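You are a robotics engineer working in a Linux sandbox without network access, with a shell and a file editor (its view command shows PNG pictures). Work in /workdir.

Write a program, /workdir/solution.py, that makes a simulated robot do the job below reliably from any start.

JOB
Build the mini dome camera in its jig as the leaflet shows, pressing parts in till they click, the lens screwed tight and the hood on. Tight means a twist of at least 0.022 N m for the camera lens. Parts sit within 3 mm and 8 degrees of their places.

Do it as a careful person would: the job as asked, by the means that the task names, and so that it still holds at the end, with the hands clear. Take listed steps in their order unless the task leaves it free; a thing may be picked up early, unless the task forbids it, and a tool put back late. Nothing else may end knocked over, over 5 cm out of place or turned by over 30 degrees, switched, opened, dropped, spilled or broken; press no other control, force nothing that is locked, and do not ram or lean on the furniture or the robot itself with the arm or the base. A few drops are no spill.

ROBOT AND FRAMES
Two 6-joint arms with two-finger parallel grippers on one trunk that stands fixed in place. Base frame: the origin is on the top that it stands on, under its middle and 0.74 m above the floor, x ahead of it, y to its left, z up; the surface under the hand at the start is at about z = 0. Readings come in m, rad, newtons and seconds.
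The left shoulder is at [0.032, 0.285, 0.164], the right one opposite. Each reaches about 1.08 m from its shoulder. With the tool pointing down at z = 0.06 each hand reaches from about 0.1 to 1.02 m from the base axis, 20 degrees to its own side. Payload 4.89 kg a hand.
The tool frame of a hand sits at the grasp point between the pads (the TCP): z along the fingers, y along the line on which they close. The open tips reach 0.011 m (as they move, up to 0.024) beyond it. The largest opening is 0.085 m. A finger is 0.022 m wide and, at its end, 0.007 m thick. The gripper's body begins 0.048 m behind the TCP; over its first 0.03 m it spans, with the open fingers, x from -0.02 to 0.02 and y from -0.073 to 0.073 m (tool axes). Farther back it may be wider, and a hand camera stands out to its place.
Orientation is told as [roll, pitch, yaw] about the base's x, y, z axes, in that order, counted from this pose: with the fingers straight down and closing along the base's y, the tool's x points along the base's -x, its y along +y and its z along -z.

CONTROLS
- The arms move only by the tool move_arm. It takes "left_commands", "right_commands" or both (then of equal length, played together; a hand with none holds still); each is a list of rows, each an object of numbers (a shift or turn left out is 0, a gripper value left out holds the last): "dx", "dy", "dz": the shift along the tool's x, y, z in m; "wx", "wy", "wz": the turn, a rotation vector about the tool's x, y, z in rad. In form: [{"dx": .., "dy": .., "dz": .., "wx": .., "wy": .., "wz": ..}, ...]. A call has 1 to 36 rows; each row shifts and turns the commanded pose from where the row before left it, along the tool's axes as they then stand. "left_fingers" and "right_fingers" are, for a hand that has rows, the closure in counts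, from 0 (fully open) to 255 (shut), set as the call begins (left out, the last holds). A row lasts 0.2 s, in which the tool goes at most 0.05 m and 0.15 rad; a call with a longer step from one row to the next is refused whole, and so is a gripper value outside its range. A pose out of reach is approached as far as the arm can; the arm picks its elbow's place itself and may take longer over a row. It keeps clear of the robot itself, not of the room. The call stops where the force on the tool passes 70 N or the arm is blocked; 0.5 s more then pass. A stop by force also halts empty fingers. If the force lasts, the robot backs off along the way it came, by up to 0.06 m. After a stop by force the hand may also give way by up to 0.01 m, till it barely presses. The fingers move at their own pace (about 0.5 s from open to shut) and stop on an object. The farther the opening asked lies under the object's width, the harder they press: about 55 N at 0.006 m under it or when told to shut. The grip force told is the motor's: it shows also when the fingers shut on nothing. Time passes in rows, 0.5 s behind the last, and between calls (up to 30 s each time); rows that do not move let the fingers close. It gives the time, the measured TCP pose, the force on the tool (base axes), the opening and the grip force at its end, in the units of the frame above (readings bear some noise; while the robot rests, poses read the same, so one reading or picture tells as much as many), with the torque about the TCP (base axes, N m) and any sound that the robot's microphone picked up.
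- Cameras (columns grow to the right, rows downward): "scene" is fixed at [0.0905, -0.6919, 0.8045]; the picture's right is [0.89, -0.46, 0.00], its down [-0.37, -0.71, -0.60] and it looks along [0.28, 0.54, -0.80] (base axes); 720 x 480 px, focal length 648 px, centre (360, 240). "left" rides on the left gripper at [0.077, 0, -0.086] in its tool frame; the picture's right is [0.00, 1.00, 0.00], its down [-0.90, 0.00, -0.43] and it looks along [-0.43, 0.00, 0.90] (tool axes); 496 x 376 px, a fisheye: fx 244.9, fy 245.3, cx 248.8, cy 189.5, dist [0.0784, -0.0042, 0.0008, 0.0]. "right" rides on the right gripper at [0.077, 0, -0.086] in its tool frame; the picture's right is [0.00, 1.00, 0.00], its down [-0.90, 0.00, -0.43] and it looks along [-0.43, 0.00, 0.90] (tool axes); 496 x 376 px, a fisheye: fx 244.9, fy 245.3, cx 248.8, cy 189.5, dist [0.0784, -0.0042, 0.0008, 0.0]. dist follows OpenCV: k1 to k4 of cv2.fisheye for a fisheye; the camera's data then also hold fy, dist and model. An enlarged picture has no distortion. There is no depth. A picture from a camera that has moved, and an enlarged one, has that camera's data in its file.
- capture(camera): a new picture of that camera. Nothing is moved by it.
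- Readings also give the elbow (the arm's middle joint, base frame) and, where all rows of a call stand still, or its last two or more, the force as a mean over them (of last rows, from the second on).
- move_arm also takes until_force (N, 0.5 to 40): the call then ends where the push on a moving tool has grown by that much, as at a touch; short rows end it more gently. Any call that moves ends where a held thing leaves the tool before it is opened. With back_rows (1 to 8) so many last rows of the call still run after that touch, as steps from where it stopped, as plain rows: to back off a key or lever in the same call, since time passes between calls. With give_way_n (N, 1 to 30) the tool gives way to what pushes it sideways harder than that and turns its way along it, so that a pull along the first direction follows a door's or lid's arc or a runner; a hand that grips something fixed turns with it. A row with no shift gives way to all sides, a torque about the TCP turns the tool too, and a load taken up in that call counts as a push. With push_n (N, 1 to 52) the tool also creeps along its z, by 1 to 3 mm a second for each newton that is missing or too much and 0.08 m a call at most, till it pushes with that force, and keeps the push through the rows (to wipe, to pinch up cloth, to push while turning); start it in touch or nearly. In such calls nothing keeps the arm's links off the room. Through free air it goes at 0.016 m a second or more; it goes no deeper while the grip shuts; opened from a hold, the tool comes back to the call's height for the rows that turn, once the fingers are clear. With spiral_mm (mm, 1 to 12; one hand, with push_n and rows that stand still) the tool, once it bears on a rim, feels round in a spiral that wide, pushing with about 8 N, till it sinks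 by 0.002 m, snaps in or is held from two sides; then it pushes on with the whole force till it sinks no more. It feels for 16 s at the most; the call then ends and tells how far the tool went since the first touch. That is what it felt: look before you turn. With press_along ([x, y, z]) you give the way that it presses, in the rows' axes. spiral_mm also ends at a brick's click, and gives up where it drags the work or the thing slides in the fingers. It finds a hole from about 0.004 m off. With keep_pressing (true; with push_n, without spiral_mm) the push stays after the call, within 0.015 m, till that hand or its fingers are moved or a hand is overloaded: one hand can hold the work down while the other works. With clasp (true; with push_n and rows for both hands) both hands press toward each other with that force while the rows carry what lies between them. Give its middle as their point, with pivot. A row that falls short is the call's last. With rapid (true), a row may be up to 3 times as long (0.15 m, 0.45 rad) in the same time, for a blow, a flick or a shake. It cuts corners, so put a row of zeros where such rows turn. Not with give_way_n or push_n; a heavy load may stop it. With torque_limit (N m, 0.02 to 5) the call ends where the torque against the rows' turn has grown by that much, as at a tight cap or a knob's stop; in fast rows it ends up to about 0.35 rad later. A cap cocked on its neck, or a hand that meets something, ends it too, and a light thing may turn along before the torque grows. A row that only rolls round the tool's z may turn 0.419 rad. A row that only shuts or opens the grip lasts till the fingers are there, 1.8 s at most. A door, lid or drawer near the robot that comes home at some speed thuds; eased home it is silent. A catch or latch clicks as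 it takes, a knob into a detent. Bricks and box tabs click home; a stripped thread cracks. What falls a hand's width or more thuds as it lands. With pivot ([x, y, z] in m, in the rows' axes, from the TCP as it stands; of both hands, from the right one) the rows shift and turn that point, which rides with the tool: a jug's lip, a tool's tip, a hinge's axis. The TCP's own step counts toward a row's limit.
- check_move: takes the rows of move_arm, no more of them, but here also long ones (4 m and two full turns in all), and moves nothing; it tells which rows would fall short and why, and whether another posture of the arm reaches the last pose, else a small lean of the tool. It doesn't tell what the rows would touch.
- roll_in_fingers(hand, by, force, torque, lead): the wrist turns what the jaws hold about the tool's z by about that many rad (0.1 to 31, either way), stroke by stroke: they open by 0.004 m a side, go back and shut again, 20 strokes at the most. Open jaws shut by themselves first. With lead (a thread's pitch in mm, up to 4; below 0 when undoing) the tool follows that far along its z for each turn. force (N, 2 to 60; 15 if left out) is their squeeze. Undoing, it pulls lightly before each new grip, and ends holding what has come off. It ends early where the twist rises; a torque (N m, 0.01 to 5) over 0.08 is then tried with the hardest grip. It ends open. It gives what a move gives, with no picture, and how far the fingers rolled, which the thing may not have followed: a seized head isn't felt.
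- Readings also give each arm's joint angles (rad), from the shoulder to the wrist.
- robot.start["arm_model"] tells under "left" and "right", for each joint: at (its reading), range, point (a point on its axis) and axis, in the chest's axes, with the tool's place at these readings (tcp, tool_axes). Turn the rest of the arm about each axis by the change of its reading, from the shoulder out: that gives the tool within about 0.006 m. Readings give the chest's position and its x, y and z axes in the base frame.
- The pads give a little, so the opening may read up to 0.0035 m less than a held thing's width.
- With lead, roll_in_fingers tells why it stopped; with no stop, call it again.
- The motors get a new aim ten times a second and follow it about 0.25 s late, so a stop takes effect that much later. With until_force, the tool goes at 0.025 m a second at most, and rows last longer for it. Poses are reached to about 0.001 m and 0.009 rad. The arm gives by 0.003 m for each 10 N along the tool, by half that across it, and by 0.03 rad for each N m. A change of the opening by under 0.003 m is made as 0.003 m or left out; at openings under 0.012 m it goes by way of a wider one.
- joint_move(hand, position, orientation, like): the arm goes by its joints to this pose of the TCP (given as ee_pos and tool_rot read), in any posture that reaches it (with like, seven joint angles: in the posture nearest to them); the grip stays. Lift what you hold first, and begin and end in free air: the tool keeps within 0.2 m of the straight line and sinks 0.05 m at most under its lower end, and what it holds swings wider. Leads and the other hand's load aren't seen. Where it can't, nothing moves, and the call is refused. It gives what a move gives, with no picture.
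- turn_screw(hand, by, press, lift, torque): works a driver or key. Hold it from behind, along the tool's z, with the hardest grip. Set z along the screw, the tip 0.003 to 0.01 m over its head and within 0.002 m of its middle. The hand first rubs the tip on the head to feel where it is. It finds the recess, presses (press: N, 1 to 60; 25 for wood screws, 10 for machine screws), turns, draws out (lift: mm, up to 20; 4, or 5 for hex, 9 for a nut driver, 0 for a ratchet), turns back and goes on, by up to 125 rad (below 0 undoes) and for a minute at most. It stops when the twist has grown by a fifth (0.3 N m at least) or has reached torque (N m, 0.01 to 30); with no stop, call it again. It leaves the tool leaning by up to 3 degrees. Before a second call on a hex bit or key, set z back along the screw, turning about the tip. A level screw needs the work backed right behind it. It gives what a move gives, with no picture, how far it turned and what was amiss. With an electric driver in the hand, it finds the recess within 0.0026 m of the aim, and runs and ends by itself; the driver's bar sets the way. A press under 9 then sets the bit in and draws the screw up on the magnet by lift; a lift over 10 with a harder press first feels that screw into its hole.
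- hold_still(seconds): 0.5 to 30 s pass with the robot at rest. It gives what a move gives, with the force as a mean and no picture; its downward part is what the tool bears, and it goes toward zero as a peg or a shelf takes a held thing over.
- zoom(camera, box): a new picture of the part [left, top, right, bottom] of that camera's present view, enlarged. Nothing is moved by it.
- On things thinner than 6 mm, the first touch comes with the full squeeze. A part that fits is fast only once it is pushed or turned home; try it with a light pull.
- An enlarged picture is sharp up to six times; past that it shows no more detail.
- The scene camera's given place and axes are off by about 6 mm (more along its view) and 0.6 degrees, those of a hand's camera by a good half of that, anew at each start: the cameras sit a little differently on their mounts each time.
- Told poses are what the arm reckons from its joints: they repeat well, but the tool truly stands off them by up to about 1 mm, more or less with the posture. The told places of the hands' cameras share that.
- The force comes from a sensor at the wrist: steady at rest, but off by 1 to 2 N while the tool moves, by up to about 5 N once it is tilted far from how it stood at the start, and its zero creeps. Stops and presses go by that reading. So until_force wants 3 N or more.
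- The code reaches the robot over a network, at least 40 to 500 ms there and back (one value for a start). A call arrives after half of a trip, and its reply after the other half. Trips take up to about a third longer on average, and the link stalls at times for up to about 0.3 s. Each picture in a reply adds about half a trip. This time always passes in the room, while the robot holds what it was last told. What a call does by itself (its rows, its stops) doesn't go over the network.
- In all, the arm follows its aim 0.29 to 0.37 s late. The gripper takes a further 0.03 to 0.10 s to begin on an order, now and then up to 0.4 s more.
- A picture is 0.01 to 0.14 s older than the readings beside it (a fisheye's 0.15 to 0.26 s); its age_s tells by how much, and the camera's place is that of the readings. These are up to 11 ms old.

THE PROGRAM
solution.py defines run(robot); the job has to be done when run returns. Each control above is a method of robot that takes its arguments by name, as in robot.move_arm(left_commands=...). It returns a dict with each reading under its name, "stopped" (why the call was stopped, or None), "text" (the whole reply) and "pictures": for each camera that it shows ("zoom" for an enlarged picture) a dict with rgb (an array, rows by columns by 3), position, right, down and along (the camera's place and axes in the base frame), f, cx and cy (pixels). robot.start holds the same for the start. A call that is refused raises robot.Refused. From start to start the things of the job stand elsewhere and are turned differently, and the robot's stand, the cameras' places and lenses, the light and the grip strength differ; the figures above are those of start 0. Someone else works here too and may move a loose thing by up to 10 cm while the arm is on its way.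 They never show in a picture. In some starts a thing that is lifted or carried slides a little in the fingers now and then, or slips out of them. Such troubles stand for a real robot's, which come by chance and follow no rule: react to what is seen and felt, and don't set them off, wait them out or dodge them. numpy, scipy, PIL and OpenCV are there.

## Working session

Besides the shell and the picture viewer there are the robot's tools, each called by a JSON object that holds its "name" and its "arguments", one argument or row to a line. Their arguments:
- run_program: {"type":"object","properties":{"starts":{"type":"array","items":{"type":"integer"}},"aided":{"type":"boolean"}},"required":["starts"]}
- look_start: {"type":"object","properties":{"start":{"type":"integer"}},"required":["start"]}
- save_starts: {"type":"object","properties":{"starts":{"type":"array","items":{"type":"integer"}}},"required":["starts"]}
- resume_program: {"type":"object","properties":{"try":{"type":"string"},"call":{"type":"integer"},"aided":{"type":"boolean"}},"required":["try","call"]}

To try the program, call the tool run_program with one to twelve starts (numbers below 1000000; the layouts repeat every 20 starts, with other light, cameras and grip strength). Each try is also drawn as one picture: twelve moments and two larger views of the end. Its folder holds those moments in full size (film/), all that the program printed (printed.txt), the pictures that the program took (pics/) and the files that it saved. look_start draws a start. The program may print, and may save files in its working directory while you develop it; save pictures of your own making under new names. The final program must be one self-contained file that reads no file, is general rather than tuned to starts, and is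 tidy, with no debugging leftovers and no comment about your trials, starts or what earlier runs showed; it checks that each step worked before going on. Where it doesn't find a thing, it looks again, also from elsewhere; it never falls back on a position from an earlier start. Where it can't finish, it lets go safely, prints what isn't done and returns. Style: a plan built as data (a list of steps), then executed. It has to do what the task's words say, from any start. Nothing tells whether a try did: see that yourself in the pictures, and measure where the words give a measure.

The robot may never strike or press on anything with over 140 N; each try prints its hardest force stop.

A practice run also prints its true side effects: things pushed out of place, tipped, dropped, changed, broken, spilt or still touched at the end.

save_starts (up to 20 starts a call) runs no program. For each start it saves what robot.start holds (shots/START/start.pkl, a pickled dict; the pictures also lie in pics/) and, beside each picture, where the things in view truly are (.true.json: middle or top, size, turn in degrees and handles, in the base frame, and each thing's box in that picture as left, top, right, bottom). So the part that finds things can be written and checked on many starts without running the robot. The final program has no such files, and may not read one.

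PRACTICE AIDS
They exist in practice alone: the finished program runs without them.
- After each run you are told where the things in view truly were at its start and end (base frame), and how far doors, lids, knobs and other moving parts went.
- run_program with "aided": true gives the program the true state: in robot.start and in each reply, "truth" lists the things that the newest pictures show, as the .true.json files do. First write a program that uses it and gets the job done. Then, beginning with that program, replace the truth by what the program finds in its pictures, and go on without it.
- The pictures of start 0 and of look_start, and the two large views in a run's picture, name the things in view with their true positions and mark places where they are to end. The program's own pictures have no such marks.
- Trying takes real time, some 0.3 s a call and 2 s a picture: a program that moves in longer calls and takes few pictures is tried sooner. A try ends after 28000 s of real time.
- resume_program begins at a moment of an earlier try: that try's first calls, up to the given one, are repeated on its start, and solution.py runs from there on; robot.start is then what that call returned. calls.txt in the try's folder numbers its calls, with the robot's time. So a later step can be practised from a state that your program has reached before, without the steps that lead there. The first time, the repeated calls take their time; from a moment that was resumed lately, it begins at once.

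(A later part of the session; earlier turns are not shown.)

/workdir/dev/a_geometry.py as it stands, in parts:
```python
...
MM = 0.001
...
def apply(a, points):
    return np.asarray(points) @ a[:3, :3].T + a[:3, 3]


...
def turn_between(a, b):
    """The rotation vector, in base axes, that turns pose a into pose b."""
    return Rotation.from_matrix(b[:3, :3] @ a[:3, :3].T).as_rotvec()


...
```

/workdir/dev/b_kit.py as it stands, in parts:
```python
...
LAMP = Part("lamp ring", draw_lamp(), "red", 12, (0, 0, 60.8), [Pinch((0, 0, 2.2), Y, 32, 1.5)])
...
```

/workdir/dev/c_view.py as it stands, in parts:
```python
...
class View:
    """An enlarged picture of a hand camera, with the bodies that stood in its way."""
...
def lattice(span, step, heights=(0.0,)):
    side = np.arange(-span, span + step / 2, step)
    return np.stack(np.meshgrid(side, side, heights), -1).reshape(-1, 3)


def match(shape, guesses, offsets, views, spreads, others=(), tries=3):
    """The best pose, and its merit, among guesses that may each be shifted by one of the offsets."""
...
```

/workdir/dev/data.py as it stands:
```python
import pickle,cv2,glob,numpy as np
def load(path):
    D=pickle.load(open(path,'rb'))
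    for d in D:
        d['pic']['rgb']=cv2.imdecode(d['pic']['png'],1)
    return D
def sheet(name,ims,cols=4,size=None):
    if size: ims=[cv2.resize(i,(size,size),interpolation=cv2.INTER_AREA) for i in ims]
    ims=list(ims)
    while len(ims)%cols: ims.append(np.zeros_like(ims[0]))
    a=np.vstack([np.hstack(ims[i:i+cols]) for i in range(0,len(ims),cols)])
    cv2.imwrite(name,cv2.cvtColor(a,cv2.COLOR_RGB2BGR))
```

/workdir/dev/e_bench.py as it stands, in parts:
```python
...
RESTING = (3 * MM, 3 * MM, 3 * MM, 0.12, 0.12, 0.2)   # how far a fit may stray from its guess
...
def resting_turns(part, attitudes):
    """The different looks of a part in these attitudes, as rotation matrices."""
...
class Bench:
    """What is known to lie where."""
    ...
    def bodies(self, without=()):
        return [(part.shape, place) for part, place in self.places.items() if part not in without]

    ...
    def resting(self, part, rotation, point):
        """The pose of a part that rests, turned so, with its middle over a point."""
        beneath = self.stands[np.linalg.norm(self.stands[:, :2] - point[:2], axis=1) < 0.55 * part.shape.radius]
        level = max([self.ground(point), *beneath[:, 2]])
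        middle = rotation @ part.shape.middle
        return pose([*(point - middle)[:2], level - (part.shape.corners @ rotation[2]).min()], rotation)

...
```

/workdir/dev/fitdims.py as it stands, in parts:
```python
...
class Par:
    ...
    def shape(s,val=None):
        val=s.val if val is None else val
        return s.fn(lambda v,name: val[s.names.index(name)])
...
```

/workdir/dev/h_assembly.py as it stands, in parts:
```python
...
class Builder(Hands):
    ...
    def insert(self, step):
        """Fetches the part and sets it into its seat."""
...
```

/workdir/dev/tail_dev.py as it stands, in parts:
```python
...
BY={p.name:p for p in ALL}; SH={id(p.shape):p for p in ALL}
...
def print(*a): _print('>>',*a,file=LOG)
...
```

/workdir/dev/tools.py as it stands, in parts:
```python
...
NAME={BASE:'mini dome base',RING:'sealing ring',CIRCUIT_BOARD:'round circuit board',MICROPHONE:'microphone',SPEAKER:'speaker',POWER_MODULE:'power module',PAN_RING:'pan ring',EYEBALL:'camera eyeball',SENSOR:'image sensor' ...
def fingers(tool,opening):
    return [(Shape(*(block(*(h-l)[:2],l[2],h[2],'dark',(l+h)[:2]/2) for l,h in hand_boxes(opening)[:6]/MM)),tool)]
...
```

```bash
cd /workdir/dev; cat g_job.py
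```

```text
# ---------------------------------------------------------------- looking for parts

CLEAR = 0.11          # hands and what they hold travel above this height
STAND_OFF = 0.085     # a hand looks from this far back before it takes a part
SURVEYS = (           # for each look over the bench: the hands' x, the left hand's stops in y, the right hand's
    (0.42, (0.36, 0.15), (-0.48, -0.27, -0.06)),
    (0.46, (0.66, 0.46, 0.26, 0.05), (-0.68, -0.38, -0.16)),
    (0.64, (0.55, 0.33, 0.11), (-0.55, -0.33, -0.11)),
)


class Setback(Exception):
    """A step went wrong and has to be begun again."""


def backed(tool, by):
    return tool @ pose(-by * Z)


class Scout:
    """Moves the hands over the bench and finds things with their cameras."""

    def __init__(self, robot):
        self.readings = dict(robot.start, clicks=0)
        self.arms = [Arm(robot, self.readings, side) for side in ("left", "right")]
        self.bench = Bench()
        self.surveys = cycle(SURVEYS)

    def check_grip(self, arm):
        part = arm.part
        if part and arm.opening < max(1.5 * MM, arm.grip.width - 5.5 * MM):
            self.bench.last_seen[part] = apply(arm.tool @ arm.hold, part.shape.middle) * [1, 1, 0]
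            arm.part = None
            raise Setback(f"the {part.name} slipped out of the fingers")

    def travel(self, arm, goal, opening=None):
        """Goes up, across and down, over the parts and clear of the leaflet and the shoulders."""
        points = hand_points(round(arm.opening, 2))
        if arm.part:
            points = np.vstack([points, apply(arm.hold, arm.part.shape.corners)])
        for height in np.arange(CLEAR, 0.35, 0.04):
            ends = [shifted(end, max(0.0, height - apply(end, points)[:, 2].min()) * Z) for end in (arm.tool, goal)]
            way = arm.way([*ends, goal])
            way[1:-1] = [shifted(tool, arm.outward(tool)) for tool in way[1:-1]]
            if self.bench.leaflet is None or all(self.bench.behind_leaflet(apply(tool, points)).max() < -4 * MM for tool in way):
                break
        arrived = arm.follow(way, opening=opening)
        self.check_grip(arm)
        if not arrived:
            raise Setback(f"the {arm.side} arm didn't get through")

    def park(self, arm):
        spot = tool_down([0.6, 0.35 * arm.sign, 0.5])
        if distance(arm.tool, spot) > 0.02:
            self.travel(arm, spot)

    def lead(self, arm):
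        """Gives one arm the bench to itself."""
        self.park(self.arms[arm is self.arms[0]])

    def survey(self):
        """For each arm, pictures of its half of the bench; each time from other places."""
        x, *stops = next(self.surveys)
        views = {arm: [] for arm in self.arms}
        for arm, line in zip(self.arms, stops):
            self.lead(arm)
            for y in line:
                self.travel(arm, tool_down([x, y, 0.36]), WIDE_OPEN)
                views[arm] += [arm.look([x + ahead, y, 0], 0.135) for ahead in (-0.17, 0.03)]
        return views

    def set_up(self):
        """Finds the base and the parts, and learns how each hand's camera sits."""
        views = self.survey()
        for arm in self.arms:
            arm.board_colour = board_colour([view.rgb for view in views[arm]])
            for view in views[arm]:
                view.board_colour = arm.board_colour
        everything = sum(views.values(), [])
        base, _ = self.bench.find_base(everything)
        if base is None:
            raise Setback("the base is nowhere to be seen")
        for arm in self.arms[::-1]:
            base = self.calibrate(arm, base)
            for view in views[arm]:
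                view.camera = view.told @ arm.mount
        self.bench.places[BASE] = base
        self.bench.find_fixtures(everything)
        for thorough in (False, True):
            for parts in LOOK_ALIKES:
                self.bench.spot(parts, everything, thorough)

    def calibrate(self, arm, base):
        self.lead(arm)
        middle, views = base[:3, 3], []
        level = min(np.arange(-1.5, 1.5, 0.1), key=lambda yaw: strain(arm, tool_down(middle + 0.2 * Z, yaw)))
        for height, yaw, radius in ((0.29, 0, 0.1), (0.117, -2, 0.075), (0.117, 0, 0.075), (0.117, 2, 0.075)):
            self.travel(arm, tool_down(middle + height * Z, level + yaw))
            views.append(arm.look(middle, radius))
        mount, base, support = fit_mount(views, base)
        if support < 0.62:
            raise Setback(f"the {arm.side} camera doesn't show the base clearly")
        arm.mount = mount
        return base

    def viewpoints(self, arm, point, back, along):
        """Two tool poses from which the arm's camera sees a point from different sides, best along a direction."""
        options, chosen = [], []
        for lean, way, yaw in product((0, 0.25, 0.5), circle(1, 0, count=8), np.arange(-2.5, 3, 0.5)):
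            tool = backed(pose(point, turn(lean * way) @ tool_down(point, yaw)[:3, :3]), back)
            points = apply(tool, hand_points(WIDE_OPEN))
            if (lean or way[0] == 1) and points[:, 2].min() > 0.095 and self.bench.behind_leaflet(points).max() < -0.015:
                options.append((tool, unit(apply(tool, arm.camera_on_tool[:3, 3]) - point)))
        for _ in range(2):
            costs = [(abs(angle_between(sight, Z) - 0.5) + 0.1 * tool[0, 0] + 0.2 * angle_between(tool[:3, 2], -Z)
                      + sum(2 * max(0.0, 0.8 - angle_between(sight, before)) for _, before in chosen)
                      + 1.5 * (1 - abs(sight @ along)), (tool, sight)) for tool, sight in options]
            view = cheapest(costs, lambda option: (strain(arm, option[0]), option))[1]
            chosen += [view] if view else []
        return [tool for tool, _ in chosen]

    def views_of(self, point, radius, arm=None, back=0.115, along=np.zeros(3)):
        arm = arm or self.arms[int(point[1] < self.bench.places[BASE][1, 3] + 0.02)]
        self.lead(arm)
        views = []
        for tool in self.viewpoints(arm, point, back, along):
            self.travel(arm, tool, WIDE_OPEN)
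            views.append(arm.look(point, radius))
        return views

    def identify(self, part, point):
        """Looks closely at a point, and notes the exact pose of the part, or of a look-alike, that lies there."""
        bench = self.bench
        kin = [each for parts in LOOK_ALIKES if part in parts for each in parts if each not in bench.fitted]
        here = {each: bench.places[each] for each in kin
                if each in bench.places and np.linalg.norm(bench.middle(each) - point) < each.shape.radius}
        for each in here:
            bench.lose(each)
        axis = here[part][:3, 2] * [1, 1, 0] if part is MICROPHONE and here else np.zeros(3)
        views = self.views_of(point, part.shape.radius + 0.025, along=axis)
        fits = {part: bench.fit(part, views, point, True, here.get(part))}
        if fits[part][1] < SURE:
            fits.update({each: bench.fit(each, views, point, True, here.get(each)) for each in kin if each is not part})
        winner = max(fits, key=lambda each: fits[each][1] + 0.05 * (each is part))
        if fits[winner][1] > FOUND:
            if winner in bench.places:
                bench.last_seen[part] = bench.middle(winner)
            bench.places[winner] = bench.level_off(winner, fits[winner][0])

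    def search(self, part):
        """Looks for a part round where it was last or else all over the bench, and closely at what resembles it."""
        bench = self.bench
        kin = [each for parts in LOOK_ALIKES if part in parts for each in parts if each not in bench.fitted]
        if part in bench.last_seen:
            views, doubles = self.views_of(bench.last_seen.pop(part), 0.14, back=0.28), []
        else:
            views, doubles = sum(self.survey().values(), []), [bench.middle(each) for each in kin if each in bench.places]
        bench.spot(kin, views, True)
        points = [bench.middle(part)] if part in bench.places else []
        for point in [*points, *bench.clues_to(part, views)[:4], *doubles]:
            self.identify(part, point)
            if part in bench.places:
                return
        bench.last_seen.pop(part, None)

    def locate(self, part):
        """Finds a loose part's exact pose."""
        if part in self.bench.places:
            self.identify(part, self.bench.middle(part))
        for _ in range(2):
            if part not in self.bench.places:
                self.search(part)
        if part not in self.bench.places:
            raise Setback(f"the {part.name} is nowhere to be seen")


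# ---------------------------------------------------------------- handling parts

class Hands(Scout):
    """Takes parts, passes them on and sets them down."""

    def close_on(self, stance, part):
        """From just behind a stance, moves in and shuts the fingers on the part."""
        arm, grip, tool = stance.arm, stance.grip, stance.tool
        near = backed(tool, 12 * MM)
        if arm.feel_to(near, 8):
            arm.settle(near)
            arm.feel_to(tool)
        if distance(arm.tool, tool) < 2.5 * MM:
            arm.set_opening(max(0.0, grip.width - 7 * MM))
            if max(1.5 * MM, grip.width - 4.5 * MM) < arm.opening < grip.width + 2 * MM:
                hold = inverse(arm.tool) @ stance.place
                arm.part, arm.grip, arm.hold = part, grip, shifted(hold, (inverse(grip.tool) - hold)[1, 3] * Y)
                return
        self.withdraw(arm, grip.openings[1])
        raise Setback(f"the fingers didn't get round the {part.name}")

    def withdraw(self, arm, opening):
        arm.set_opening(opening)
        arm.part = None
        arm.play([{"dz": -0.016}] * 4)

    def take(self, stance, part):
        arm, bench = stance.arm, self.bench
        self.lead(arm)
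        self.travel(arm, backed(stance.tool, STAND_OFF), stance.grip.openings[1])
        view = arm.look(bench.middle(part), part.shape.radius + 0.02)
        place, merit = match(part.shape, [stance.place], lattice(3 * MM, 0.5 * MM), [view], UNMOVED, bench.bodies(without=[part]))
        if merit < GLIMPSED:
            raise Setback(f"the {part.name} isn't where it was")
        self.close_on(Stance(arm, stance.grip, place), part)
        del bench.places[part]
        arm.move(shifted(arm.tool, 0.04 * Z), stride=0.008)
        self.check_grip(arm)

    def check_hold(self, arm):
        """Looks how the part sits in the fingers."""
        part, shape = arm.part, arm.part.shape
        view = arm.look(apply(arm.tool @ arm.hold, shape.middle), shape.radius + 0.02).relative_to(arm.tool)
        self.check_grip(arm)
        steady = refine(shape, arm.hold, [view], (1.5 * MM, 0.4 * MM, 0.7 * MM, 0.01, 0.015, 0.01), 2 * MM)
        pads = pose((tip_length(arm.opening) - 3 * MM) * Z)
        swung = [pads @ spin(angle, Y) @ inverse(pads) @ arm.hold for angle in np.arange(-0.45, 0.46, 0.09)]
        slid, merit = match(shape, swung, lattice(6 * MM, 0.5 * MM)[:, [0, 2, 1]], [view], (3 * MM, 0.4 * MM, 2 * MM, 0.02, 0.1, 0.02))
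        arm.hold, merit = best([steady, (slid, merit - 0.07)])
        if merit < GLIMPSED:
            raise Setback(f"the {part.name} doesn't sit in the fingers as it should")

    def hand_over(self, give, receive):
        giver, taker, part = give.arm, receive.arm, give.arm.part
        self.travel(giver, give.place @ inverse(giver.hold))
        self.travel(taker, backed(receive.tool, 0.06), receive.grip.openings[1])
        self.check_hold(giver)
        place = giver.tool @ giver.hold
        view = taker.look(apply(place, part.shape.middle), part.shape.radius + 0.02)
        view.bodies.append(giver.fingers)
        seen, _ = refine(part.shape, place, [view], (MM, MM, MM, 0.02, 0.02, 0.02), 2.5 * MM)
        self.close_on(Stance(taker, receive.grip, seen @ inverse(give.place) @ receive.place), part)
        self.withdraw(giver, give.grip.openings[1])
        self.park(giver)

    def set_down(self, arm, tool):
        """Lowers what the hand holds until it rests, with the tool at about this pose, and lets go."""
        self.travel(arm, shifted(tool, 15 * MM * Z))
        arm.feel_to(shifted(tool, -3 * MM * Z), 4)
        self.bench.places[arm.part] = arm.tool @ arm.hold
        self.withdraw(arm, arm.grip.openings[1])

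    def free_hands(self):
        """Sets whatever is still in a hand on a free spot."""
        for arm in self.arms:
            self.check_grip(arm)
            if arm.part:
                self.lead(arm)
                spot, shape = self.bench.free_spot(arm.part), arm.part.shape
                lowest = max(tip_length(arm.opening), apply(arm.hold, shape.corners)[:, 2].max())
                offset = apply(arm.hold, shape.middle) * [1, 1, 0] + lowest * Z
                tools = [tool_down(spot, yaw) @ pose(-offset) for yaw in np.arange(-1.5, 1.6, 0.5)]
                self.set_down(arm, min(tools, key=lambda tool: strain(arm, tool)))

    def set_aside(self, part):
        """Moves a part whose pose is known to a free spot; tells whether there is a way to."""
        stances = route_aside(self.bench, part, self.arms)
        if stances:
            self.take(stances[0], part)
            self.set_down(stances[1].arm, stances[1].place @ inverse(stances[1].arm.hold))
        return bool(stances)

    def fetch(self, part, end):
        """Gets the part into the hand that can set it at the end; gives the stance in which to do so."""
        self.locate(part)
        for other in list(self.bench.lying_on(part)):
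            self.locate(other)
            if other in self.bench.lying_on(part) and self.set_aside(other):
                self.locate(part)
        stances = route(self.bench, part, end, self.arms)
        if (not stances or angle_between(stances[-1].tool[:3, 2], -Z) > 0.3) and self.set_aside(part):
            self.locate(part)
            stances = route(self.bench, part, end, self.arms)
        if not stances:
            raise Setback(f"no grip on the {part.name} is free")
        self.take(stances[0], part)
        if len(stances) > 2:
            self.hand_over(*stances[1:3])
        return stances[-1]
```

```bash
cd /workdir/dev; cat h_assembly.py tail_dev.py tools.py lg.py ov.py
```

```text
# ---------------------------------------------------------------- building the camera

ATTEMPTS = 8          # at each step
TIGHT = 0.04          # the twist on the lens, in N m, with a margin for the wrist sensor's noise
PITCH = 0.5 * MM      # of the lens's thread


@dataclass(frozen=True)
class Step:
    """How a part goes in. Heights are in mm above its seat, forces in N."""
    part: Part
    finish: str           # the Builder's method that makes it fast or checks it
    clear: float          # above this height it can touch nothing
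    mouth: float          # here it enters what guides it
    drop: float = 0.0     # it is let go here and falls the rest of the way, or else
    pushes: tuple = ()    # it is pushed home with these forces
    thumb: tuple = ()     # the height on it, and the opening, at which fingertips can press it


class Builder(Hands):
    """Fits parts to the base."""

    def __init__(self, robot):
        super().__init__(robot)
        self.fitter = None      # the arm that set the last part in
        self.clicks_due = 0     # clicks, less pops, that are heard if all that is fitted holds

    @property
    def clicked(self):
        return self.readings["clicks"] >= self.clicks_due

    def check_base(self, arm):
        """Looks where exactly the base stands, as seen from this hand in this posture."""
        bench = self.bench
        mark = CIRCUIT_BOARD if CIRCUIT_BOARD in bench.fitted and arm.part is not HOOD else BASE
        view = arm.look(bench.middle(mark), mark.shape.radius + 5 * MM)
        held = [(arm.part.shape, arm.tool @ arm.hold)] if arm.part else []
        place, _ = refine(mark.shape, bench.places[mark], [view], UNMOVED, 2.5 * MM, bench.bodies(without=[mark]) + held)
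        change = place @ inverse(bench.places[mark])
        for part in bench.fitted:
            bench.places[part] = change @ bench.places[part]

    def insert(self, step):
        """Fetches the part and sets it into its seat."""
        part, bench = step.part, self.bench
        lift = pose((step.drop + 1.1) * MM * Z) if step.drop else np.eye(4)
        stance = self.fetch(part, bench.places[BASE] @ part.seat @ lift)
        arm, seat = stance.arm, inverse(bench.places[BASE]) @ stance.place @ inverse(lift)

        def tool_at(height):
            return shifted(bench.places[BASE] @ seat, height * MM * Z) @ inverse(arm.hold)

        def height():
            return (arm.tool @ arm.hold - bench.places[BASE] @ seat)[2, 3] / MM

        self.clicks_due = self.readings["clicks"] + bool(step.thumb)
        self.travel(arm, tool_at(step.clear + 7))
        for _ in range(3):
            self.check_hold(arm)
            self.check_base(arm)
            arm.move(tool_at(step.clear + 5))
            if arm.feel_to(tool_at(step.mouth + 2), 4):
                arm.settle(tool_at(step.mouth + 2))
                arm.feel_to(tool_at(step.drop or -2), 4)
            self.check_grip(arm)
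            if not step.drop and height() > 2.3 and not (step.thumb and self.clicked):
                arm.press(10, rows=5, spiral_mm=3)
            if height() < (step.drop + 1.5 if step.drop else 2.9):
                break
            arm.move(shifted(arm.tool, (step.clear + 7 - height()) * MM * Z), stride=0.008)
        else:
            raise Setback(f"the {part.name} doesn't go into its seat")
        for force in step.pushes:
            if not (step.thumb and self.clicked):
                arm.press(force)
        self.withdraw(arm, arm.grip.openings[1])
        self.fitter, bench.places[part] = arm, bench.places[BASE] @ seat
        bench.fitted.append(part)

    def inspect(self, step):
        """Looks whether the part lies in its seat; if not, it counts as loose again."""
        part, bench = step.part, self.bench
        seat, others = bench.places[part], bench.bodies(without=[part])
        views = self.views_of(bench.middle(part), max(0.03, part.shape.radius + 0.012), self.fitter)
        seated = refine(part.shape, seat, views, (MM, MM, MM, 0.015, 0.015, 0.1), 2 * MM, others)
        guesses = [pose(seat[:3, 3], rotation) for rotation in [seat[:3, :3], *leaning_turns(seat[:3, :3], (0.1, 0.3))]]
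        astray, merit = match(part.shape, guesses, lattice(8 * MM, MM, np.arange(0, step.mouth + 4, 2) * MM), views, RESTING, others)
        place, merit = best([seated, (astray, merit - 0.06)])
        if merit < GLIMPSED or distance(place, seat) > 2.5 * MM or angle_between(place[:3, 2], Z) > 0.06:
            bench.fitted.remove(part)
            bench.places[part] = place
            raise Setback(f"the {part.name} doesn't lie in its seat")

    def over_axis(self, arm, point, opening, yaws):
        """The upright tool pose, at the easiest of some yaws, that has the fingertips at a point."""
        return min((tool_down(point + tip_length(opening) * Z, yaw) for yaw in yaws), key=lambda tool: strain(arm, tool))

    def click(self, step):
        """Presses the part with the fingertips, ever harder, till it clicks."""
        if self.clicked:
            return
        arm, (height, opening) = self.fitter, MM * np.array(step.thumb)
        yaws = turn_between(np.eye(4), self.bench.places[BASE])[2] + np.pi / 4 * np.array([-3, -1, 1, 3])
        tool = self.over_axis(arm, apply(self.bench.places[step.part], height * Z), opening, yaws)
        self.lead(arm)
        self.travel(arm, shifted(tool, 45 * MM * Z), opening)
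        if arm.feel_to(shifted(tool, 5 * MM * Z)):
            arm.settle(shifted(tool, 5 * MM * Z))
            arm.feel_to(shifted(tool, -2 * MM * Z), 4)
        if distance(arm.tool, tool) < 4 * MM:
            for force in (20, 30, 40, 52):
                if not self.clicked:
                    arm.press(force)
        arm.play([{"dz": -0.018}] * 3, opening and opening + 4 * MM)
        if not self.clicked:
            self.inspect(step)
            raise Setback(f"the {step.part.name} hasn't clicked")

    def screw(self, step):
        """Turns the lens in, stroke by stroke and with a light grip, till its twist is felt."""
        self.inspect(step)
        arm, loose, firm, rows = self.fitter, 25 * MM, 14.5 * MM, 34
        level = self.over_axis(arm, apply(self.bench.places[LENS], 5.3 * MM * Z), firm, np.arange(-1.5, 1.6, 0.25))
        start, pace = level @ spin(-0.7), 0.04
        self.travel(arm, shifted(start, 20 * MM * Z), loose)
        self.check_base(arm)
        start[:2, 3] = self.bench.places[LENS][:2, 3]
        for stroke in range(36):
            arm.feel_to(start)
            arm.settle(start)
            arm.set_opening(firm)
            if arm.opening < firm + MM:
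                break
            push = {"push_n": 6} if stroke else {}
            stopped = arm.play([{"wz": pace, "dz": PITCH * pace / (2 * np.pi)}] * rows, torque_limit=TIGHT + 0.005, **push)["stopped"]
            strained = arm.twist() if stopped else None
            arm.set_opening(loose)
            if stopped and strained - arm.twist() > TIGHT:
                self.withdraw(arm, loose)
                return
            arm.play([{"dz": -3 * MM}])
        self.withdraw(arm, loose)
        raise Setback("the lens doesn't get tight")

    def carry_out(self, step):
        self.free_hands()
        if BASE not in self.bench.places:
            self.set_up()
        if step.part not in self.bench.fitted:
            self.insert(step)
        getattr(self, step.finish)(step)

    def clear_away(self):
        self.free_hands()
        for arm in self.arms:
            self.park(arm)


PLAN = [
    Step(RING, "inspect", clear=8.5, mouth=8.5, drop=8.5),
    Step(CIRCUIT_BOARD, "click", clear=17, mouth=12, pushes=(6,), thumb=(2.8, 22)),
    Step(MICROPHONE, "click", clear=5, mouth=4, pushes=(18,), thumb=(14.1, 0)),
    Step(SPEAKER, "click", clear=5, mouth=4, pushes=(18,), thumb=(13.2, 0)),
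    Step(POWER_MODULE, "click", clear=6, mouth=5, pushes=(18,), thumb=(17.1, 0)),
    Step(PAN_RING, "click", clear=8, mouth=5, pushes=(18,), thumb=(6, 0)),
    Step(EYEBALL, "click", clear=20, mouth=8.2, pushes=(18,), thumb=(28.8, 0)),
    Step(SENSOR, "click", clear=7, mouth=6, pushes=(18,), thumb=(16.9, 0)),
    Step(LAMP, "inspect", clear=11, mouth=11, pushes=(8,)),
    Step(LENS, "screw", clear=5, mouth=5, drop=2.3),
    Step(LINER, "inspect", clear=50, mouth=25, pushes=(8,)),
    Step(HOOD, "click", clear=69, mouth=6, pushes=(20, 32), thumb=(37, 64)),
]


def persist(action, robot):
    """Begins an action again after each setback; tells whether it came to its end."""
    for _ in range(ATTEMPTS):
        try:
            action()
            return True
        except (Setback, robot.Refused) as setback:
            print(f"Setback: {setback}.")
    return False


def run(robot):
    builder = Builder(robot)
    for number, step in enumerate(PLAN):
        if not persist(lambda: builder.carry_out(step), robot):
            print("Not done:", ", ".join(later.part.name for later in PLAN[number:]))
            break
        print(f"The {step.part.name} is in.")
    persist(builder.clear_away, robot)
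import pickle,json,os,time
ALL=[BASE,RING,CIRCUIT_BOARD,MICROPHONE,SPEAKER,POWER_MODULE,PAN_RING,EYEBALL,SENSOR,LAMP,LENS,LINER,HOOD]
NAME={BASE:'mini dome base',RING:'sealing ring',CIRCUIT_BOARD:'round circuit board',MICROPHONE:'microphone',SPEAKER:'speaker',POWER_MODULE:'power module',PAN_RING:'pan ring',EYEBALL:'camera eyeball',SENSOR:'image sensor',LAMP:'infrared lamp ring',LENS:'camera lens',LINER:'dome liner',HOOD:'mini dome hood'}
BY={p.name:p for p in ALL}; SH={id(p.shape):p for p in ALL}
LOG=open('log.txt','w',buffering=1); _print=print
def print(*a): _print('>>',*a,file=LOG)
def log(*a): _print(*a,file=LOG)
class Spy:
    n=0; truth={}
    def __init__(s,robot): s.r=robot; s.start=robot.start; s.Refused=robot.Refused
    def __getattr__(s,name):
        def f(**k):
            Spy.n+=1; r=getattr(s.r,name)(**k)
            for t in r.get('truth',[]): Spy.truth[t['name']]=t
            if name=='zoom':
                if 'heard' in r['text']: log('  zoom heard',[l for l in r['text'].splitlines() if 'heard' in l])
            else:
                side='left' if 'left_commands' in k or k.get('hand')=='left' else 'right' if 'right_commands' in k else Spy.side
                Spy.side=side
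                o={a:(np.round(b,3).tolist() if not isinstance(b,(str,bool)) else b) for a,b in k.items() if 'commands' not in a}
                extra=[l for l in r['text'].splitlines() if not l.startswith(('left','right','chest','clock','truth'))]
                extra=' | '.join(extra).replace('the force on the tool changed by as much as was asked; the commanded pose now lies on the row\'s line, as far along as the tool got','touch').replace('; the commanded pose is now the measured one','')
                o=' '.join(f"{a.replace(side+'_','')}={b}" for a,b in o.items() if a not in('press_along','hand'))
                log(f"  #{Spy.n} {r['clock']:.0f}s {name[:4]} {side[0]} {len(k.get(side+'_commands',[]))} {o} p{np.round(np.array(r[side+'_ee_pos'])*1000,1).tolist()} F{np.round(r[side+'_contact_force'],1).tolist()} Tz{r[side+'_ft_torque'][2]} w{r[side+'_grip_width']*1000:.1f} g{r[side+'_gripper_force']:.0f}",('|| '+extra) if extra else '')
            return r
        return f
def overlay(view,bodies,gamma=0.7):
    im=(255*(view.rgb/255.)**gamma).astype(np.uint8)
    for k,(s,p) in enumerate(bodies):
        try: pts,pix,nr=view.edges_of(s,p,120,[b for j,b in enumerate(bodies) if j!=k])
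        except Exception: continue
        for q in pix: cv2.circle(im,tuple(int(round((a-0.5)*16)) for a in q),12,[(0,255,0),(255,0,255),(255,255,0),(0,255,255)][k%4],-1,cv2.LINE_AA,4)
    return im[::-1,::-1]
PENDING=[]; _look=Arm.look; os.makedirs('ov',exist_ok=True); H=[]; VIEWS=open('views.pkl','wb')
def flush():
    h=H[0]
    while PENDING:
        n,v,tools=PENDING.pop(0)
        bodies=[(a.part.shape,t@a.hold) for a,t in zip(h.arms,tools) if a.part][:1]+[(p.shape,pl) for p,pl in h.bench.places.items() if v.sees(pl[:3,3],-100)]
        cv2.imwrite(f'ov/{n:04d}.jpg',overlay(v,bodies)[...,::-1],[1,90])
def look(self,*a):
    v=_look(self,*a); h=H[0]; PENDING.append((Spy.n,v,[x.tool for x in h.arms])); log(f'  #{Spy.n} look {self.side}')
    pickle.dump(dict(n=Spy.n,side=self.side,told=v.told,mount=self.mount,f=v.focal,c=v.centre,png=cv2.imencode('.png',v.rgb)[1],colour=self.board_colour,tool=self.tool,opening=self.opening,point=a[0],
        held=self.part and (self.part.name,self.hold),places={p.name:x for p,x in h.bench.places.items()},fitted=[p.name for p in h.bench.fitted],truth=dict(Spy.truth)),VIEWS); VIEWS.flush()
    return v
Arm.look=look
def off(a,b):
    return (np.round((b-a)[:3,3]*1000,1).tolist(),np.degrees(turn_between(a,b)).round(1).tolist())
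def tr(p):
    t=Spy.truth.get(NAME[p]); return t and (np.round(np.array(t['centre'])*1000,1).tolist(),t.get('yaw'),t.get('tilt'))
STAGE=['']
def spy_on(name):
    f=globals()[name]
    def g(shape,first,*a,**k):
        STAGE.append(name)
        try: r=f(shape,first,*a,**k)
        finally: STAGE.pop()
        if STAGE[-1] in('take','check_hold','hand_over','check_base','inspect') and r[0] is not None:
            ref=first if name=='refine' else first[len(first)//2 if STAGE[-1]=='check_hold' else 0]; c=pose(shape.middle)
            log(f'   {STAGE[-1]} {name} {SH[id(shape)].name}',*off(ref@c,r[0]@c),round(r[1],2))
        return r
    globals()[name]=g
spy_on('refine'); spy_on('match')
_fm=fit_mount
def fit_mount(*a):
    r=_fm(*a); log('   mount',*off(np.eye(4),r[0]),'base',*off(np.eye(4),r[1]),round(r[2],2)); return r
_fit=Bench.fit
def fit(self,part,*a):
    STAGE.append('fit')
    try: r=_fit(self,part,*a)
    finally: STAGE.pop()
    if STAGE[-1]=='identify': log('   fit',part.name,r[0] is not None and (np.round(apply(r[0],part.shape.middle)*1000,1).tolist(),r[0][:3,2].round(2).tolist()),round(r[1],2),'truth',tr(part))
    return r
Bench.fit=fit
def wrap(cls,name):
    f=getattr(cls,name)
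    def g(self,*a,**k):
        if name not in('check_hold','check_base'): log(name.upper(),*[getattr(x,'part',x).name for x in a if isinstance(x,(Part,Step))],*[f'{x.arm.side} w{x.grip.width*1000:.0f} c{x.grip.cost:.1f} tilt{np.degrees(angle_between(x.tool[:3,2],-Z)):.0f}' for x in a if isinstance(x,Stance)])
        STAGE.append(name)
        try: return f(self,*a,**k)
        finally:
            STAGE.pop(); flush()
            if name=='set_up': log('   missing',[p.name for p in ALL if p not in self.bench.places])
    setattr(cls,name,g)
for n_ in('set_up','identify','search','take','check_hold','hand_over','set_down','check_base','insert','inspect','click','screw'): wrap(Builder,n_)
def save(h,tag):
    b=h.bench
    pickle.dump(dict(n=Spy.n,places={p.name:v for p,v in b.places.items()},fitted=[p.name for p in b.fitted],fix=(b.board,b.leaflet,b.stands),start=h.start0,readings={k:v for k,v in h.readings.items() if k!='pictures'},
      last={p.name:v for p,v in b.last_seen.items()},due=h.clicks_due,fitter=h.fitter and h.fitter.side,step=tag,
      arms=[(a.mount,a.board_colour,a.part and a.part.name,a.hold,a.grip and (a.grip.tool,a.grip.width)) for a in h.arms]),open(f'ck_{Spy.n}.pkl','wb')); log('CHECKPOINT',tag,Spy.n)
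_carry=Builder.carry_out
def carry_out(self,step):
    if BASE in self.bench.places: save(self,step.part.name)
    _carry(self,step)
    if Spy.truth: log('   TRUE',step.part.name,tr(step.part),'base',tr(BASE))
Builder.carry_out=carry_out
_B=Builder
def Builder(robot):
    global PLAN
    spy=robot
    if robot.start['clock']>0:
        ck=pickle.load(open(open('/workdir/dev/resume.txt').read().strip(),'rb')); now=robot.start; spy.start=ck['start']; h=_B(spy); b=h.bench; Spy.n=ck['n']
        h.readings.update(ck['readings']); h.readings.update({k:v for k,v in now.items() if k.startswith(('left_','right_'))})
        b.places={BY[k]:v for k,v in ck['places'].items()}; b.fitted=[BY[k] for k in ck['fitted']]; b.board,b.leaflet,b.stands=ck['fix']; b.last_seen={BY[k]:v for k,v in ck['last'].items()}
        h.clicks_due=ck['due']; h.fitter=ck['fitter'] and h.arms[ck['fitter']=='right']; next(h.surveys)
        for a,(m,c,p,ho,g) in zip(h.arms,ck['arms']): a.mount,a.board_colour,a.part,a.hold,a.grip=m,c,p and BY[p],ho,g and Grip(*g)
        del PLAN[:[s.part.name for s in PLAN].index(ck['step'])]
    else: h=_B(spy)
    h.start0=dict(spy.start); H.append(h); return h
_run=run
def run(robot):
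    import traceback
    try: _run(Spy(robot))
    except Exception: log(traceback.format_exc()); _print('CRASH')
    _print(*[l[3:].strip() for l in open('log.txt') if l.startswith('>>') and not l.endswith('is in.\n')],'fitted',len(H[0].bench.fitted)-1)
import sys,json,glob,pickle,time
for _f in sorted(glob.glob('/workdir/dev/[a-z]_*.py')):
    exec(compile(open(_f).read(),_f,'exec'))
from data import *
def overlay(view,bodies,scale=1,gamma=0.7,count=260,crop=None):
    im=(255*(view.rgb/255.)**gamma).astype(np.uint8)
    im=cv2.resize(im,None,fx=scale,fy=scale,interpolation=cv2.INTER_CUBIC)
    allp=[]
    for k,(s,p) in enumerate(bodies):
        pts,pix,nr=view.edges_of(s,p,count,[b for j,b in enumerate(bodies) if j!=k]); allp.append(pix)
        for q in pix: cv2.circle(im,tuple(int(round((a*scale-0.5)*16)) for a in q),10,[(0,255,0),(255,0,255),(255,255,0),(0,255,255)][k%4],-1,cv2.LINE_AA,4)
    if crop and len(allp[0]):
        lo,hi=allp[0].min(0),allp[0].max(0); c=(lo+hi)/2*scale; h=int(max(hi-lo)*scale*crop/2)+6
        im=cv2.getRectSubPix(im,(2*h,2*h),tuple(map(float,c)))
    return im[::-1,::-1]
NAME={BASE:'mini dome base',RING:'sealing ring',CIRCUIT_BOARD:'round circuit board',MICROPHONE:'microphone',SPEAKER:'speaker',POWER_MODULE:'power module',PAN_RING:'pan ring',EYEBALL:'camera eyeball',SENSOR:'image sensor',LAMP:'infrared lamp ring',LENS:'camera lens',LINER:'dome liner',HOOD:'mini dome hood'}
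def fingers(tool,opening):
    return [(Shape(*(block(*(h-l)[:2],l[2],h[2],'dark',(l+h)[:2]/2) for l,h in hand_boxes(opening)[:6]/MM)),tool)]
def prep(s):
    MO=pickle.load(open('/workdir/dev/mounts008.pkl','rb'))
    D=load(f'/workdir/runs/008_start{s}/data.pkl')
    ref={h:board_colour([d['pic']['rgb'] for d in D if d['hand']==h and d['tag']=='survey']) for h in('left','right')}
    for d in D: d['v']=View(d['pic'],MO[s][d['hand']],fingers(d['tool'],d['opening']),ref[d['hand']])
    return D
def run_pics(run):
    d=glob.glob(f'/workdir/runs/{run}*')[0]; out=[]
    for f in sorted(glob.glob(d+'/pics/*_zoom.png')):
        j=json.load(open(f[:-3]+'json')); j['rgb']=cv2.imread(f)[...,::-1]; out.append(j)
    return out
import sys,glob,re
run=glob.glob(f'/workdir/runs/{sys.argv[1]}*')[0]; L=open(run+'/log.txt').read().splitlines()
lo,hi=(int(sys.argv[2]),int(sys.argv[3])) if len(sys.argv)>3 else (0,10**9); full=len(sys.argv)>4; n=0
for l in L:
    m=re.match(r'  #(\d+)',l)
    if m: n=int(m[1])
    if lo<=n<=hi and (full or not m or (("heard" in l or "stopped" in l) and "touch" not in l) or 'push_n' in l):
        l=re.sub(r"(\|\| )?stops so far[^|]*","",l); l=re.sub(r'stopped in row (\d+) \(\w+ hand\)',r'stop\1',l).replace(', ',',').replace(' move','').replace('-0.0,','0,').replace('0.0,','0,').replace('-0.0]','0]').replace('0.0]','0]')
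        print((l.strip() if m else f'{n}:'+l.strip())[:200])
import sys,cv2,glob,numpy as np
run=glob.glob(f'/workdir/runs/{sys.argv[1]}*')[0]; size=int(sys.argv[2]); ims=[]
for n in sys.argv[3:]:
    f=f'{run}/ov/{int(n):04d}.jpg' if n[0]!='r' else glob.glob(f'{run}/pics/*{int(n[1:]):03d}_zoom.png')[0]
    im=cv2.imread(f)
    if n[0]=='r': im=(255*(im[::-1,::-1]/255.)**0.7).astype(np.uint8)
    im=cv2.resize(im,(size,size),interpolation=cv2.INTER_AREA); cv2.putText(im,n,(4,16),0,0.5,(0,0,255),1); ims.append(im)
cols=min(len(ims),max(1,1500//size))
while len(ims)%cols: ims.append(0*ims[0])
cv2.imwrite('/tmp/o.png',np.vstack([np.hstack(ims[i:i+cols]) for i in range(0,len(ims),cols)]))
```

```bash
cd /workdir/dev; cat >> tools.py <<'EOF'
ALL=list(NAME); BY={p.name:p for p in ALL}
def load_views(run):
    d=glob.glob(f'/workdir/runs/{run}*')[0]; out={}
    for fn in sorted(glob.glob(d+'/views*.pkl')):
        f=open(fn,'rb')
        while True:
            try: e=pickle.load(f)
            except Exception: break
            out[e['n']]=e
    return out
def view_of(e,colour=None):
    t=e['told']; pic=dict(right=t[:3,0],down=t[:3,1],along=t[:3,2],position=t[:3,3],f=e['f'],cx=e['c'][0],cy=e['c'][1],rgb=cv2.imdecode(e['png'],1))
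    return View(pic,e['mount'],fingers(e['tool'],e['opening']),e['colour'] if colour is None else colour)
def bench_of(run,e):
    d=glob.glob(f'/workdir/runs/{run}*')[0]; ck=pickle.load(open(sorted(glob.glob(d+'/ck_*.pkl'))[0],'rb'))
    b=Bench(); b.board,b.leaflet,b.stands=ck['fix']; b.places={BY[k]:v for k,v in e['places'].items()}; b.fitted=[BY[k] for k in e['fitted']]; return b
def off(a,b):
    return (np.round((b-a)[:3,3]*1000,1).tolist(),np.degrees(turn_between(a,b)).round(1).tolist())
EOF
cd /workdir; for r in 026_start205 026_start203; do echo $r; python3 dev/lg.py $r | grep -n "fit lamp" | head -12 | cut -c1-200; done; ls -la runs/026_start205 | head -30
```

```text
026_start205
160:437:fit lamp ring ([400.7,-249.9,18.6],[0.01,0.01,-1.0]) 0.76 truth ([400,-250,21.0],-90,0)
172:474:fit lamp ring ([347.7,-190.6,8.6],[0,0,-1.0]) 0.82 truth ([347.0,-191.0,11.0],-138.0,0)
177:491:fit lamp ring ([345.9,-191.3,8.9],[0,-0.01,-1.0]) 0.76 truth ([346.0,-191.0,11.0],-138.0,0)
182:495:fit lamp ring ([345.9,-191.0,8.4],[0,-0.01,-1.0]) 0.74 truth ([346.0,-191.0,11.0],-138.0,0)
187:509:fit lamp ring ([345.1,-190.9,8.8],[0,-0.01,-1.0]) 0.78 truth ([345.0,-191.0,11.0],-139.0,0)
192:513:fit lamp ring ([345.1,-190.8,9.0],[0,-0.01,-1.0]) 0.82 truth ([345.0,-191.0,11.0],-139.0,0)
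197:535:fit lamp ring ([345.9,-191.1,9.2],[-0.01,-0.01,-1.0]) 0.81 truth ([346.0,-191.0,11.0],161.0,0)
205:551:fit lamp ring ([343.0,-190.9,11.3],[0,0.01,1.0]) 0.8 truth ([343.0,-191.0,11.0],163.0,0)
213:562:fit lamp ring ([342.6,-191.3,8.9],[0,-0.01,-1.0]) 0.81 truth ([342.0,-191.0,11.0],163.0,0)
218:584:fit lamp ring ([345.6,-191.8,8.8],[0,-0.01,-1.0]) 0.82 truth ([345.0,-192.0,11.0],163.0,0)
223:588:fit lamp ring ([345.8,-191.6,8.1],[0.01,0,-1.0]) 0.82 truth ([345.0,-192.0,11.0],163.0,0)
228:610:fit lamp ring ([345.8,-191.1,9.1],[0,-0.01,-1.0]) 0.79 truth ([345.0,-191.0,11.0],163.0,0)
026_start203
155:379:fit lamp ring ([349.8,-299.9,21.3],[0,0,1.0]) 0.85 truth ([350,-300,21.0],-90,0)
164:399:fit lamp ring ([333.6,-265.4,8.8],[0,-0.01,-1.0]) 0.83 truth ([334.0,-265.0,11.0],-79.0,0)
169:421:fit lamp ring ([314.6,-219.5,8.8],[0,0,-1.0]) 0.83 truth ([315.0,-219.0,11.0],-49.0,0)
174:425:fit lamp ring ([314.7,-219.3,8.6],[0,-0.01,-1.0]) 0.81 truth ([315.0,-219.0,11.0],-49.0,0)
181:444:fit lamp ring ([314.6,-219.8,8.8],[0,0,-1.0]) 0.82 truth ([315.0,-220,11.0],-48.0,0)
189:457:fit lamp ring ([315.0,-220.1,8.9],[-0.01,0,-1.0]) 0.84 truth ([315.0,-220,11.0],-45.0,0)
197:468:fit lamp ring ([314.9,-220.5,8.6],[0,0,-1.0]) 0.78 truth ([315.0,-221.0,11.0],-45.0,0)
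202:483:fit lamp ring ([313.7,-219.3,8.8],[0,0,-1.0]) 0.83 truth ([314.0,-219.0,11.0],-45.0,0)
207:487:fit lamp ring ([313.7,-219.4,11.6],[0,0.01,1.0]) 0.81 truth ([314.0,-219.0,11.0],-45.0,0)
total 80124
drwxr-xr-x  3 agent agent     4096 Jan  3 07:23 .
drwxr-xr-x 41 agent agent     4096 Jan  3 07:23 ..
-rw-r--r--  1 agent agent    12876 Jan  1  1970 calls.txt
-rw-r--r--  1 agent agent  2347772 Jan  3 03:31 ck_115.pkl
-rw-r--r--  1 agent agent  2347772 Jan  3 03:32 ck_121.pkl
-rw-r--r--  1 agent agent  2347830 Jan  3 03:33 ck_168.pkl
-rw-r--r--  1 agent agent  2347887 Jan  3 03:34 ck_196.pkl
-rw-r--r--  1 agent agent  2347945 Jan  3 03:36 ck_256.pkl
-rw-r--r--  1 agent agent  2347947 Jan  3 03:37 ck_290.pkl
-rw-r--r--  1 agent agent  2348005 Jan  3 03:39 ck_329.pkl
-rw-r--r--  1 agent agent  2348063 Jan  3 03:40 ck_371.pkl
-rw-r--r--  1 agent agent  2348119 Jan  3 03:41 ck_390.pkl
-rw-r--r--  1 agent agent  2348121 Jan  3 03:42 ck_433.pkl
-rw-r--r--  1 agent agent  2348022 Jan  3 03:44 ck_465.pkl
-rw-r--r--  1 agent agent  2348177 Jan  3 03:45 ck_491.pkl
-rw-r--r--  1 agent agent  2348177 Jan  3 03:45 ck_509.pkl
-rw-r--r--  1 agent agent  2348177 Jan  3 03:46 ck_547.pkl
-rw-r--r--  1 agent agent  2348177 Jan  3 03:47 ck_558.pkl
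-rw-r--r--  1 agent agent  2348177 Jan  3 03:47 ck_584.pkl
-rw-r--r--  1 agent agent  2348022 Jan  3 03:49 ck_634.pkl
-rw-r--r--  1 agent agent  2347383 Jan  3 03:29 ck_71.pkl
-rw-r--r--  1 agent agent  1559819 Jan  1  1970 film.png
-rw-r--r--  1 agent agent    64520 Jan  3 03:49 log.txt
drwxr-xr-x  2 agent agent     4096 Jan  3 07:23 ov
-rw-r--r--  1 agent agent      590 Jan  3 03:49 printed.txt
-rw-r--r--  1 agent agent    93532 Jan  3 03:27 solution.py
-rw-r--r--  1 agent agent 37969978 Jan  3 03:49 views.pkl
```

```bash
cd /workdir; python3 tab.py 2>/dev/null | cut -c1-260 | head -30; df -h /workdir | tail -1
```

```text
0 board [0.305, -0.12, 0.011] -90.0 base [0.252, -0.12, 0.024] -90.0 leaf [0.574, -0.107, 0.133] -89.0 [0.5289, 0.1876, 0.2874] [0.5282, -0.1893, 0.33] [ 0.0905 -0.6919  0.8045]
1 board [0.305, -0.02, 0.011] -90.0 base [0.252, -0.02, 0.024] -90.0 leaf [0.57, -0.02, 0.133] -90.0 [0.4849, 0.4152, 0.2635] [0.557, -0.0683, 0.2962] [-0.0268 -0.7182  0.6275]
2 board [0.355, -0.07, 0.011] -90.0 base [0.302, -0.07, 0.024] -90.0 leaf [0.62, -0.073, 0.133] -90.0 [0.6478, 0.4232, 0.3242] [0.5485, -0.1176, 0.3422] [0.0119 0.0614 1.1146]
3 board [0.305, -0.12, 0.011] -90.0 base [0.252, -0.12, 0.024] -90.0 leaf [0.57, -0.12, 0.133] -90.0 [0.5417, 0.1462, 0.2931] [0.5288, -0.187, 0.3416] [ 0.0246 -0.7247  0.7288]
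4 board [0.355, -0.07, 0.011] -90.0 base [0.302, -0.07, 0.024] -90.0 leaf [0.625, -0.089, 0.133] -90.0 [0.5229, 0.2029, 0.3203] [0.533, -0.2737, 0.3232] [ 0.1383 -0.762   0.6577]
5 board [0.355, -0.07, 0.011] -90.0 base [0.302, -0.07, 0.024] -90.0 leaf [0.629, -0.04, 0.133] -91.0 [0.582, 0.3849, 0.2926] [0.5434, -0.1395, 0.2806] [-0.0166 -0.6797  0.7142]
6 board [0.355, -0.17, 0.011] -90.0 base [0.302, -0.17, 0.024] -90.0 leaf [0.62, -0.17, 0.133] -90.0 [0.5291, 0.1861, 0.3334] [0.5538, -0.304, 0.3093] [-0.0469  0.2321  0.9004]
7 board [0.305, -0.02, 0.011] -90.0 base [0.252, -0.02, 0.024] -90.0 leaf [0.576, -0.025, 0.133] -91.0 [0.4925, 0.5227, 0.3012] [0.561, -0.0257, 0.3128] [-0.0958  0.0086  0.8381]
8 board [0.355, -0.02, 0.011] -90.0 base [0.302, -0.02, 0.024] -90.0 leaf [0.628, -0.016, 0.133] -91.0 [0.4695, 0.4067, 0.2762] [0.4738, -0.0284, 0.2956] [0.0059 0.7531 0.6771]
9 board [0.355, -0.02, 0.011] -90.0 base [0.302, -0.02, 0.024] -90.0 leaf [0.623, -0.086, 0.133] -89.0 [0.5286, 0.2906, 0.3402] [0.5508, -0.1045, 0.2898] [-0.0649  0.6998  0.5021]
10 board [0.305, -0.12, 0.011] -90.0 base [0.252, -0.12, 0.024] -90.0 leaf [0.574, -0.073, 0.133] -90.0 [0.5998, 0.3204, 0.2501] [0.5088, -0.2367, 0.2562] [-0.1461 -0.7107  0.7512]
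11 board [0.305, -0.12, 0.011] -90.0 base [0.252, -0.12, 0.024] -90.0 leaf [0.575, -0.131, 0.133] -91.0 [0.5109, 0.2313, 0.2996] [0.5216, -0.2061, 0.2923] [-0.1672 -0.7711  0.6949]
12 board [0.305, -0.17, 0.011] -90.0 base [0.252, -0.17, 0.024] -90.0 leaf [0.575, -0.122, 0.133] -89.0 [0.4739, 0.0193, 0.2888] [0.334, -0.7402, 0.2544] [-0.1026  0.1694  0.9305]
13 board [0.305, -0.02, 0.011] -90.0 base [0.252, -0.02, 0.024] -90.0 leaf [0.572, -0.046, 0.133] -91.0 [0.5173, 0.217, 0.2794] [0.5272, -0.1916, 0.3004] [0.0099 0.0558 1.0149]
14 board [0.305, -0.02, 0.011] -90.0 base [0.252, -0.02, 0.024] -90.0 leaf [0.574, -0.016, 0.133] -91.0 [0.5418, 0.4259, 0.3332] [0.4747, -0.0254, 0.3007] [-0.0287  0.1479  1.0767]
15 board [0.305, -0.02, 0.011] -90.0 base [0.252, -0.02, 0.024] -90.0 leaf [0.57, -0.02, 0.133] -90.0 [0.5696, 0.4602, 0.3053] [0.5526, -0.0966, 0.3065] [-0.0871  0.0347  1.0619]
16 board [0.355, 0.03, 0.011] -90.0 base [0.302, 0.03, 0.024] -90.0 leaf [0.62, 0.03, 0.133] -90.0 [0.465, 0.5603, 0.2647] [0.56, -0.0369, 0.2495] [0.0377 0.9626 0.4439]
17 board [0.355, -0.07, 0.011] -90.0 base [0.302, -0.07, 0.024] -90.0 leaf [0.62, -0.07, 0.133] -90.0 [0.6054, 0.3447, 0.3444] [0.5441, -0.1365, 0.2893] [ 0.0118 -0.7561  0.7652]
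18 board [0.305, -0.12, 0.011] -90.0 base [0.252, -0.12, 0.024] -90.0 leaf [0.577, -0.088, 0.133] -90.0 [0.4844, 0.2825, 0.354] [0.5982, -0.1497, 0.2693] [0.0542 0.1693 1.0042]
19 board [0.355, -0.07, 0.011] -90.0 base [0.302, -0.07, 0.024] -90.0 leaf [0.62, -0.07, 0.133] -90.0 [0.6503, 0.3481, 0.3041] [0.5221, -0.2058, 0.2631] [0.0351 0.0916 1.0626]
['camera eyeball', 'camera lens', 'dome kit board', 'dome leaflet', 'dome liner', 'image sensor', 'infrared lamp ring', 'microphone', 'mini dome base', 'mini dome hood', 'pan ring', 'power module', 'round circuit board', 'sealing ring', 'speaker', 'teal t-shir
camera eyeball
   0 [  26 -281] 0.022 -95.0 0 [0.008, 0.037] [0.047, 0.038, 0.029] 
   1 [ -41 -267] 0.022 36.0 0 [0.008, 0.037] [0.047, 0.038, 0.029] 
   2 [ -21 -183] 0.022 -153.0 0 [0.008, 0.037]  
   3 [  97 -297] 0.022 -31.0 0 [0.008, 0.037]  
   4 [ -26 -183] 0.022 -179.0 0 [0.008, 0.037]  
   5 [ 129 -244] 0.022 70.0 0 [0.008, 0.037]  
   6 [  -9 -236] 0.022 -78.0 0 [0.008, 0.037]  
   7 [ -29 -285] 0.022 -38.0 0 [0.008, 0.037]  
/dev/vda        252G  2.0G   80G   3% /
```

```bash
cd /workdir/dev; export OMP_NUM_THREADS=1 OPENBLAS_NUM_THREADS=1; cat > /tmp/t1.py <<'EOF'
import sys; sys.path.insert(0,'/workdir/dev')
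exec(open('/workdir/dev/tools.py').read())
for run,ns in (('026_start205',[437,474,491,551,588]),('026_start203',[379,399,421,457,487])):
    V=load_views(run)
    for n in ns:
        es=[V[k] for k in sorted(V) if n-3<=k<=n][-2:]
        views=[view_of(e) for e in es]; b=bench_of(run,es[-1]); point=es[-1]['point']; part=LAMP
        radius=part.shape.radius; others=b.bodies(without=[part])
        offsets = lattice(0.6 * radius + 3 * MM, radius / 20, np.arange(-8 * MM, 13 * MM, max(2 * MM, radius / 12)))
        out=[]
        for down in part.attitudes[:3]:
            g=[b.resting(part,r,point) for r in resting_turns(part,[down])]
            place,merit=match(part.shape,g,offsets,views,RESTING,others)
            sunk=b.resting(part, place[:3,:3], apply(place, part.shape.middle))[2,3] - place[2,3]
            out.append((down.round(1).tolist(),round(merit,2),round(sunk*1000,1)))
        print(n,out)
EOF
python3 /tmp/t1.py
```

```text
437 [([-0.0, -0.0, -1.0], np.float64(0.75), np.float64(0.2)), ([0.0, 0.0, 1.0], np.float64(0.8), np.float64(2.8))]
474 [([-0.0, -0.0, -1.0], np.float64(0.81), np.float64(0.2)), ([0.0, 0.0, 1.0], np.float64(0.86), np.float64(2.7))]
491 [([-0.0, -0.0, -1.0], np.float64(0.75), np.float64(0.1)), ([0.0, 0.0, 1.0], np.float64(0.8), np.float64(2.5))]
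551 [([-0.0, -0.0, -1.0], np.float64(0.8), np.float64(0.1)), ([0.0, 0.0, 1.0], np.float64(0.84), np.float64(2.6))]
588 [([-0.0, -0.0, -1.0], np.float64(0.81), np.float64(0.7)), ([0.0, 0.0, 1.0], np.float64(0.86), np.float64(3.2))]
379 [([-0.0, -0.0, -1.0], np.float64(0.85), np.float64(-0.0)), ([0.0, 0.0, 1.0], np.float64(0.87), np.float64(2.5))]
399 [([-0.0, -0.0, -1.0], np.float64(0.82), np.float64(0.1)), ([0.0, 0.0, 1.0], np.float64(0.87), np.float64(2.6))]
421 [([-0.0, -0.0, -1.0], np.float64(0.82), np.float64(0.0)), ([0.0, 0.0, 1.0], np.float64(0.87), np.float64(2.5))]
457 [([-0.0, -0.0, -1.0], np.float64(0.82), np.float64(-0.0)), ([0.0, 0.0, 1.0], np.float64(0.87), np.float64(2.5))]
487 [([-0.0, -0.0, -1.0], np.float64(0.81), np.float64(-0.2)), ([0.0, 0.0, 1.0], np.float64(0.84), np.float64(2.3))]
```

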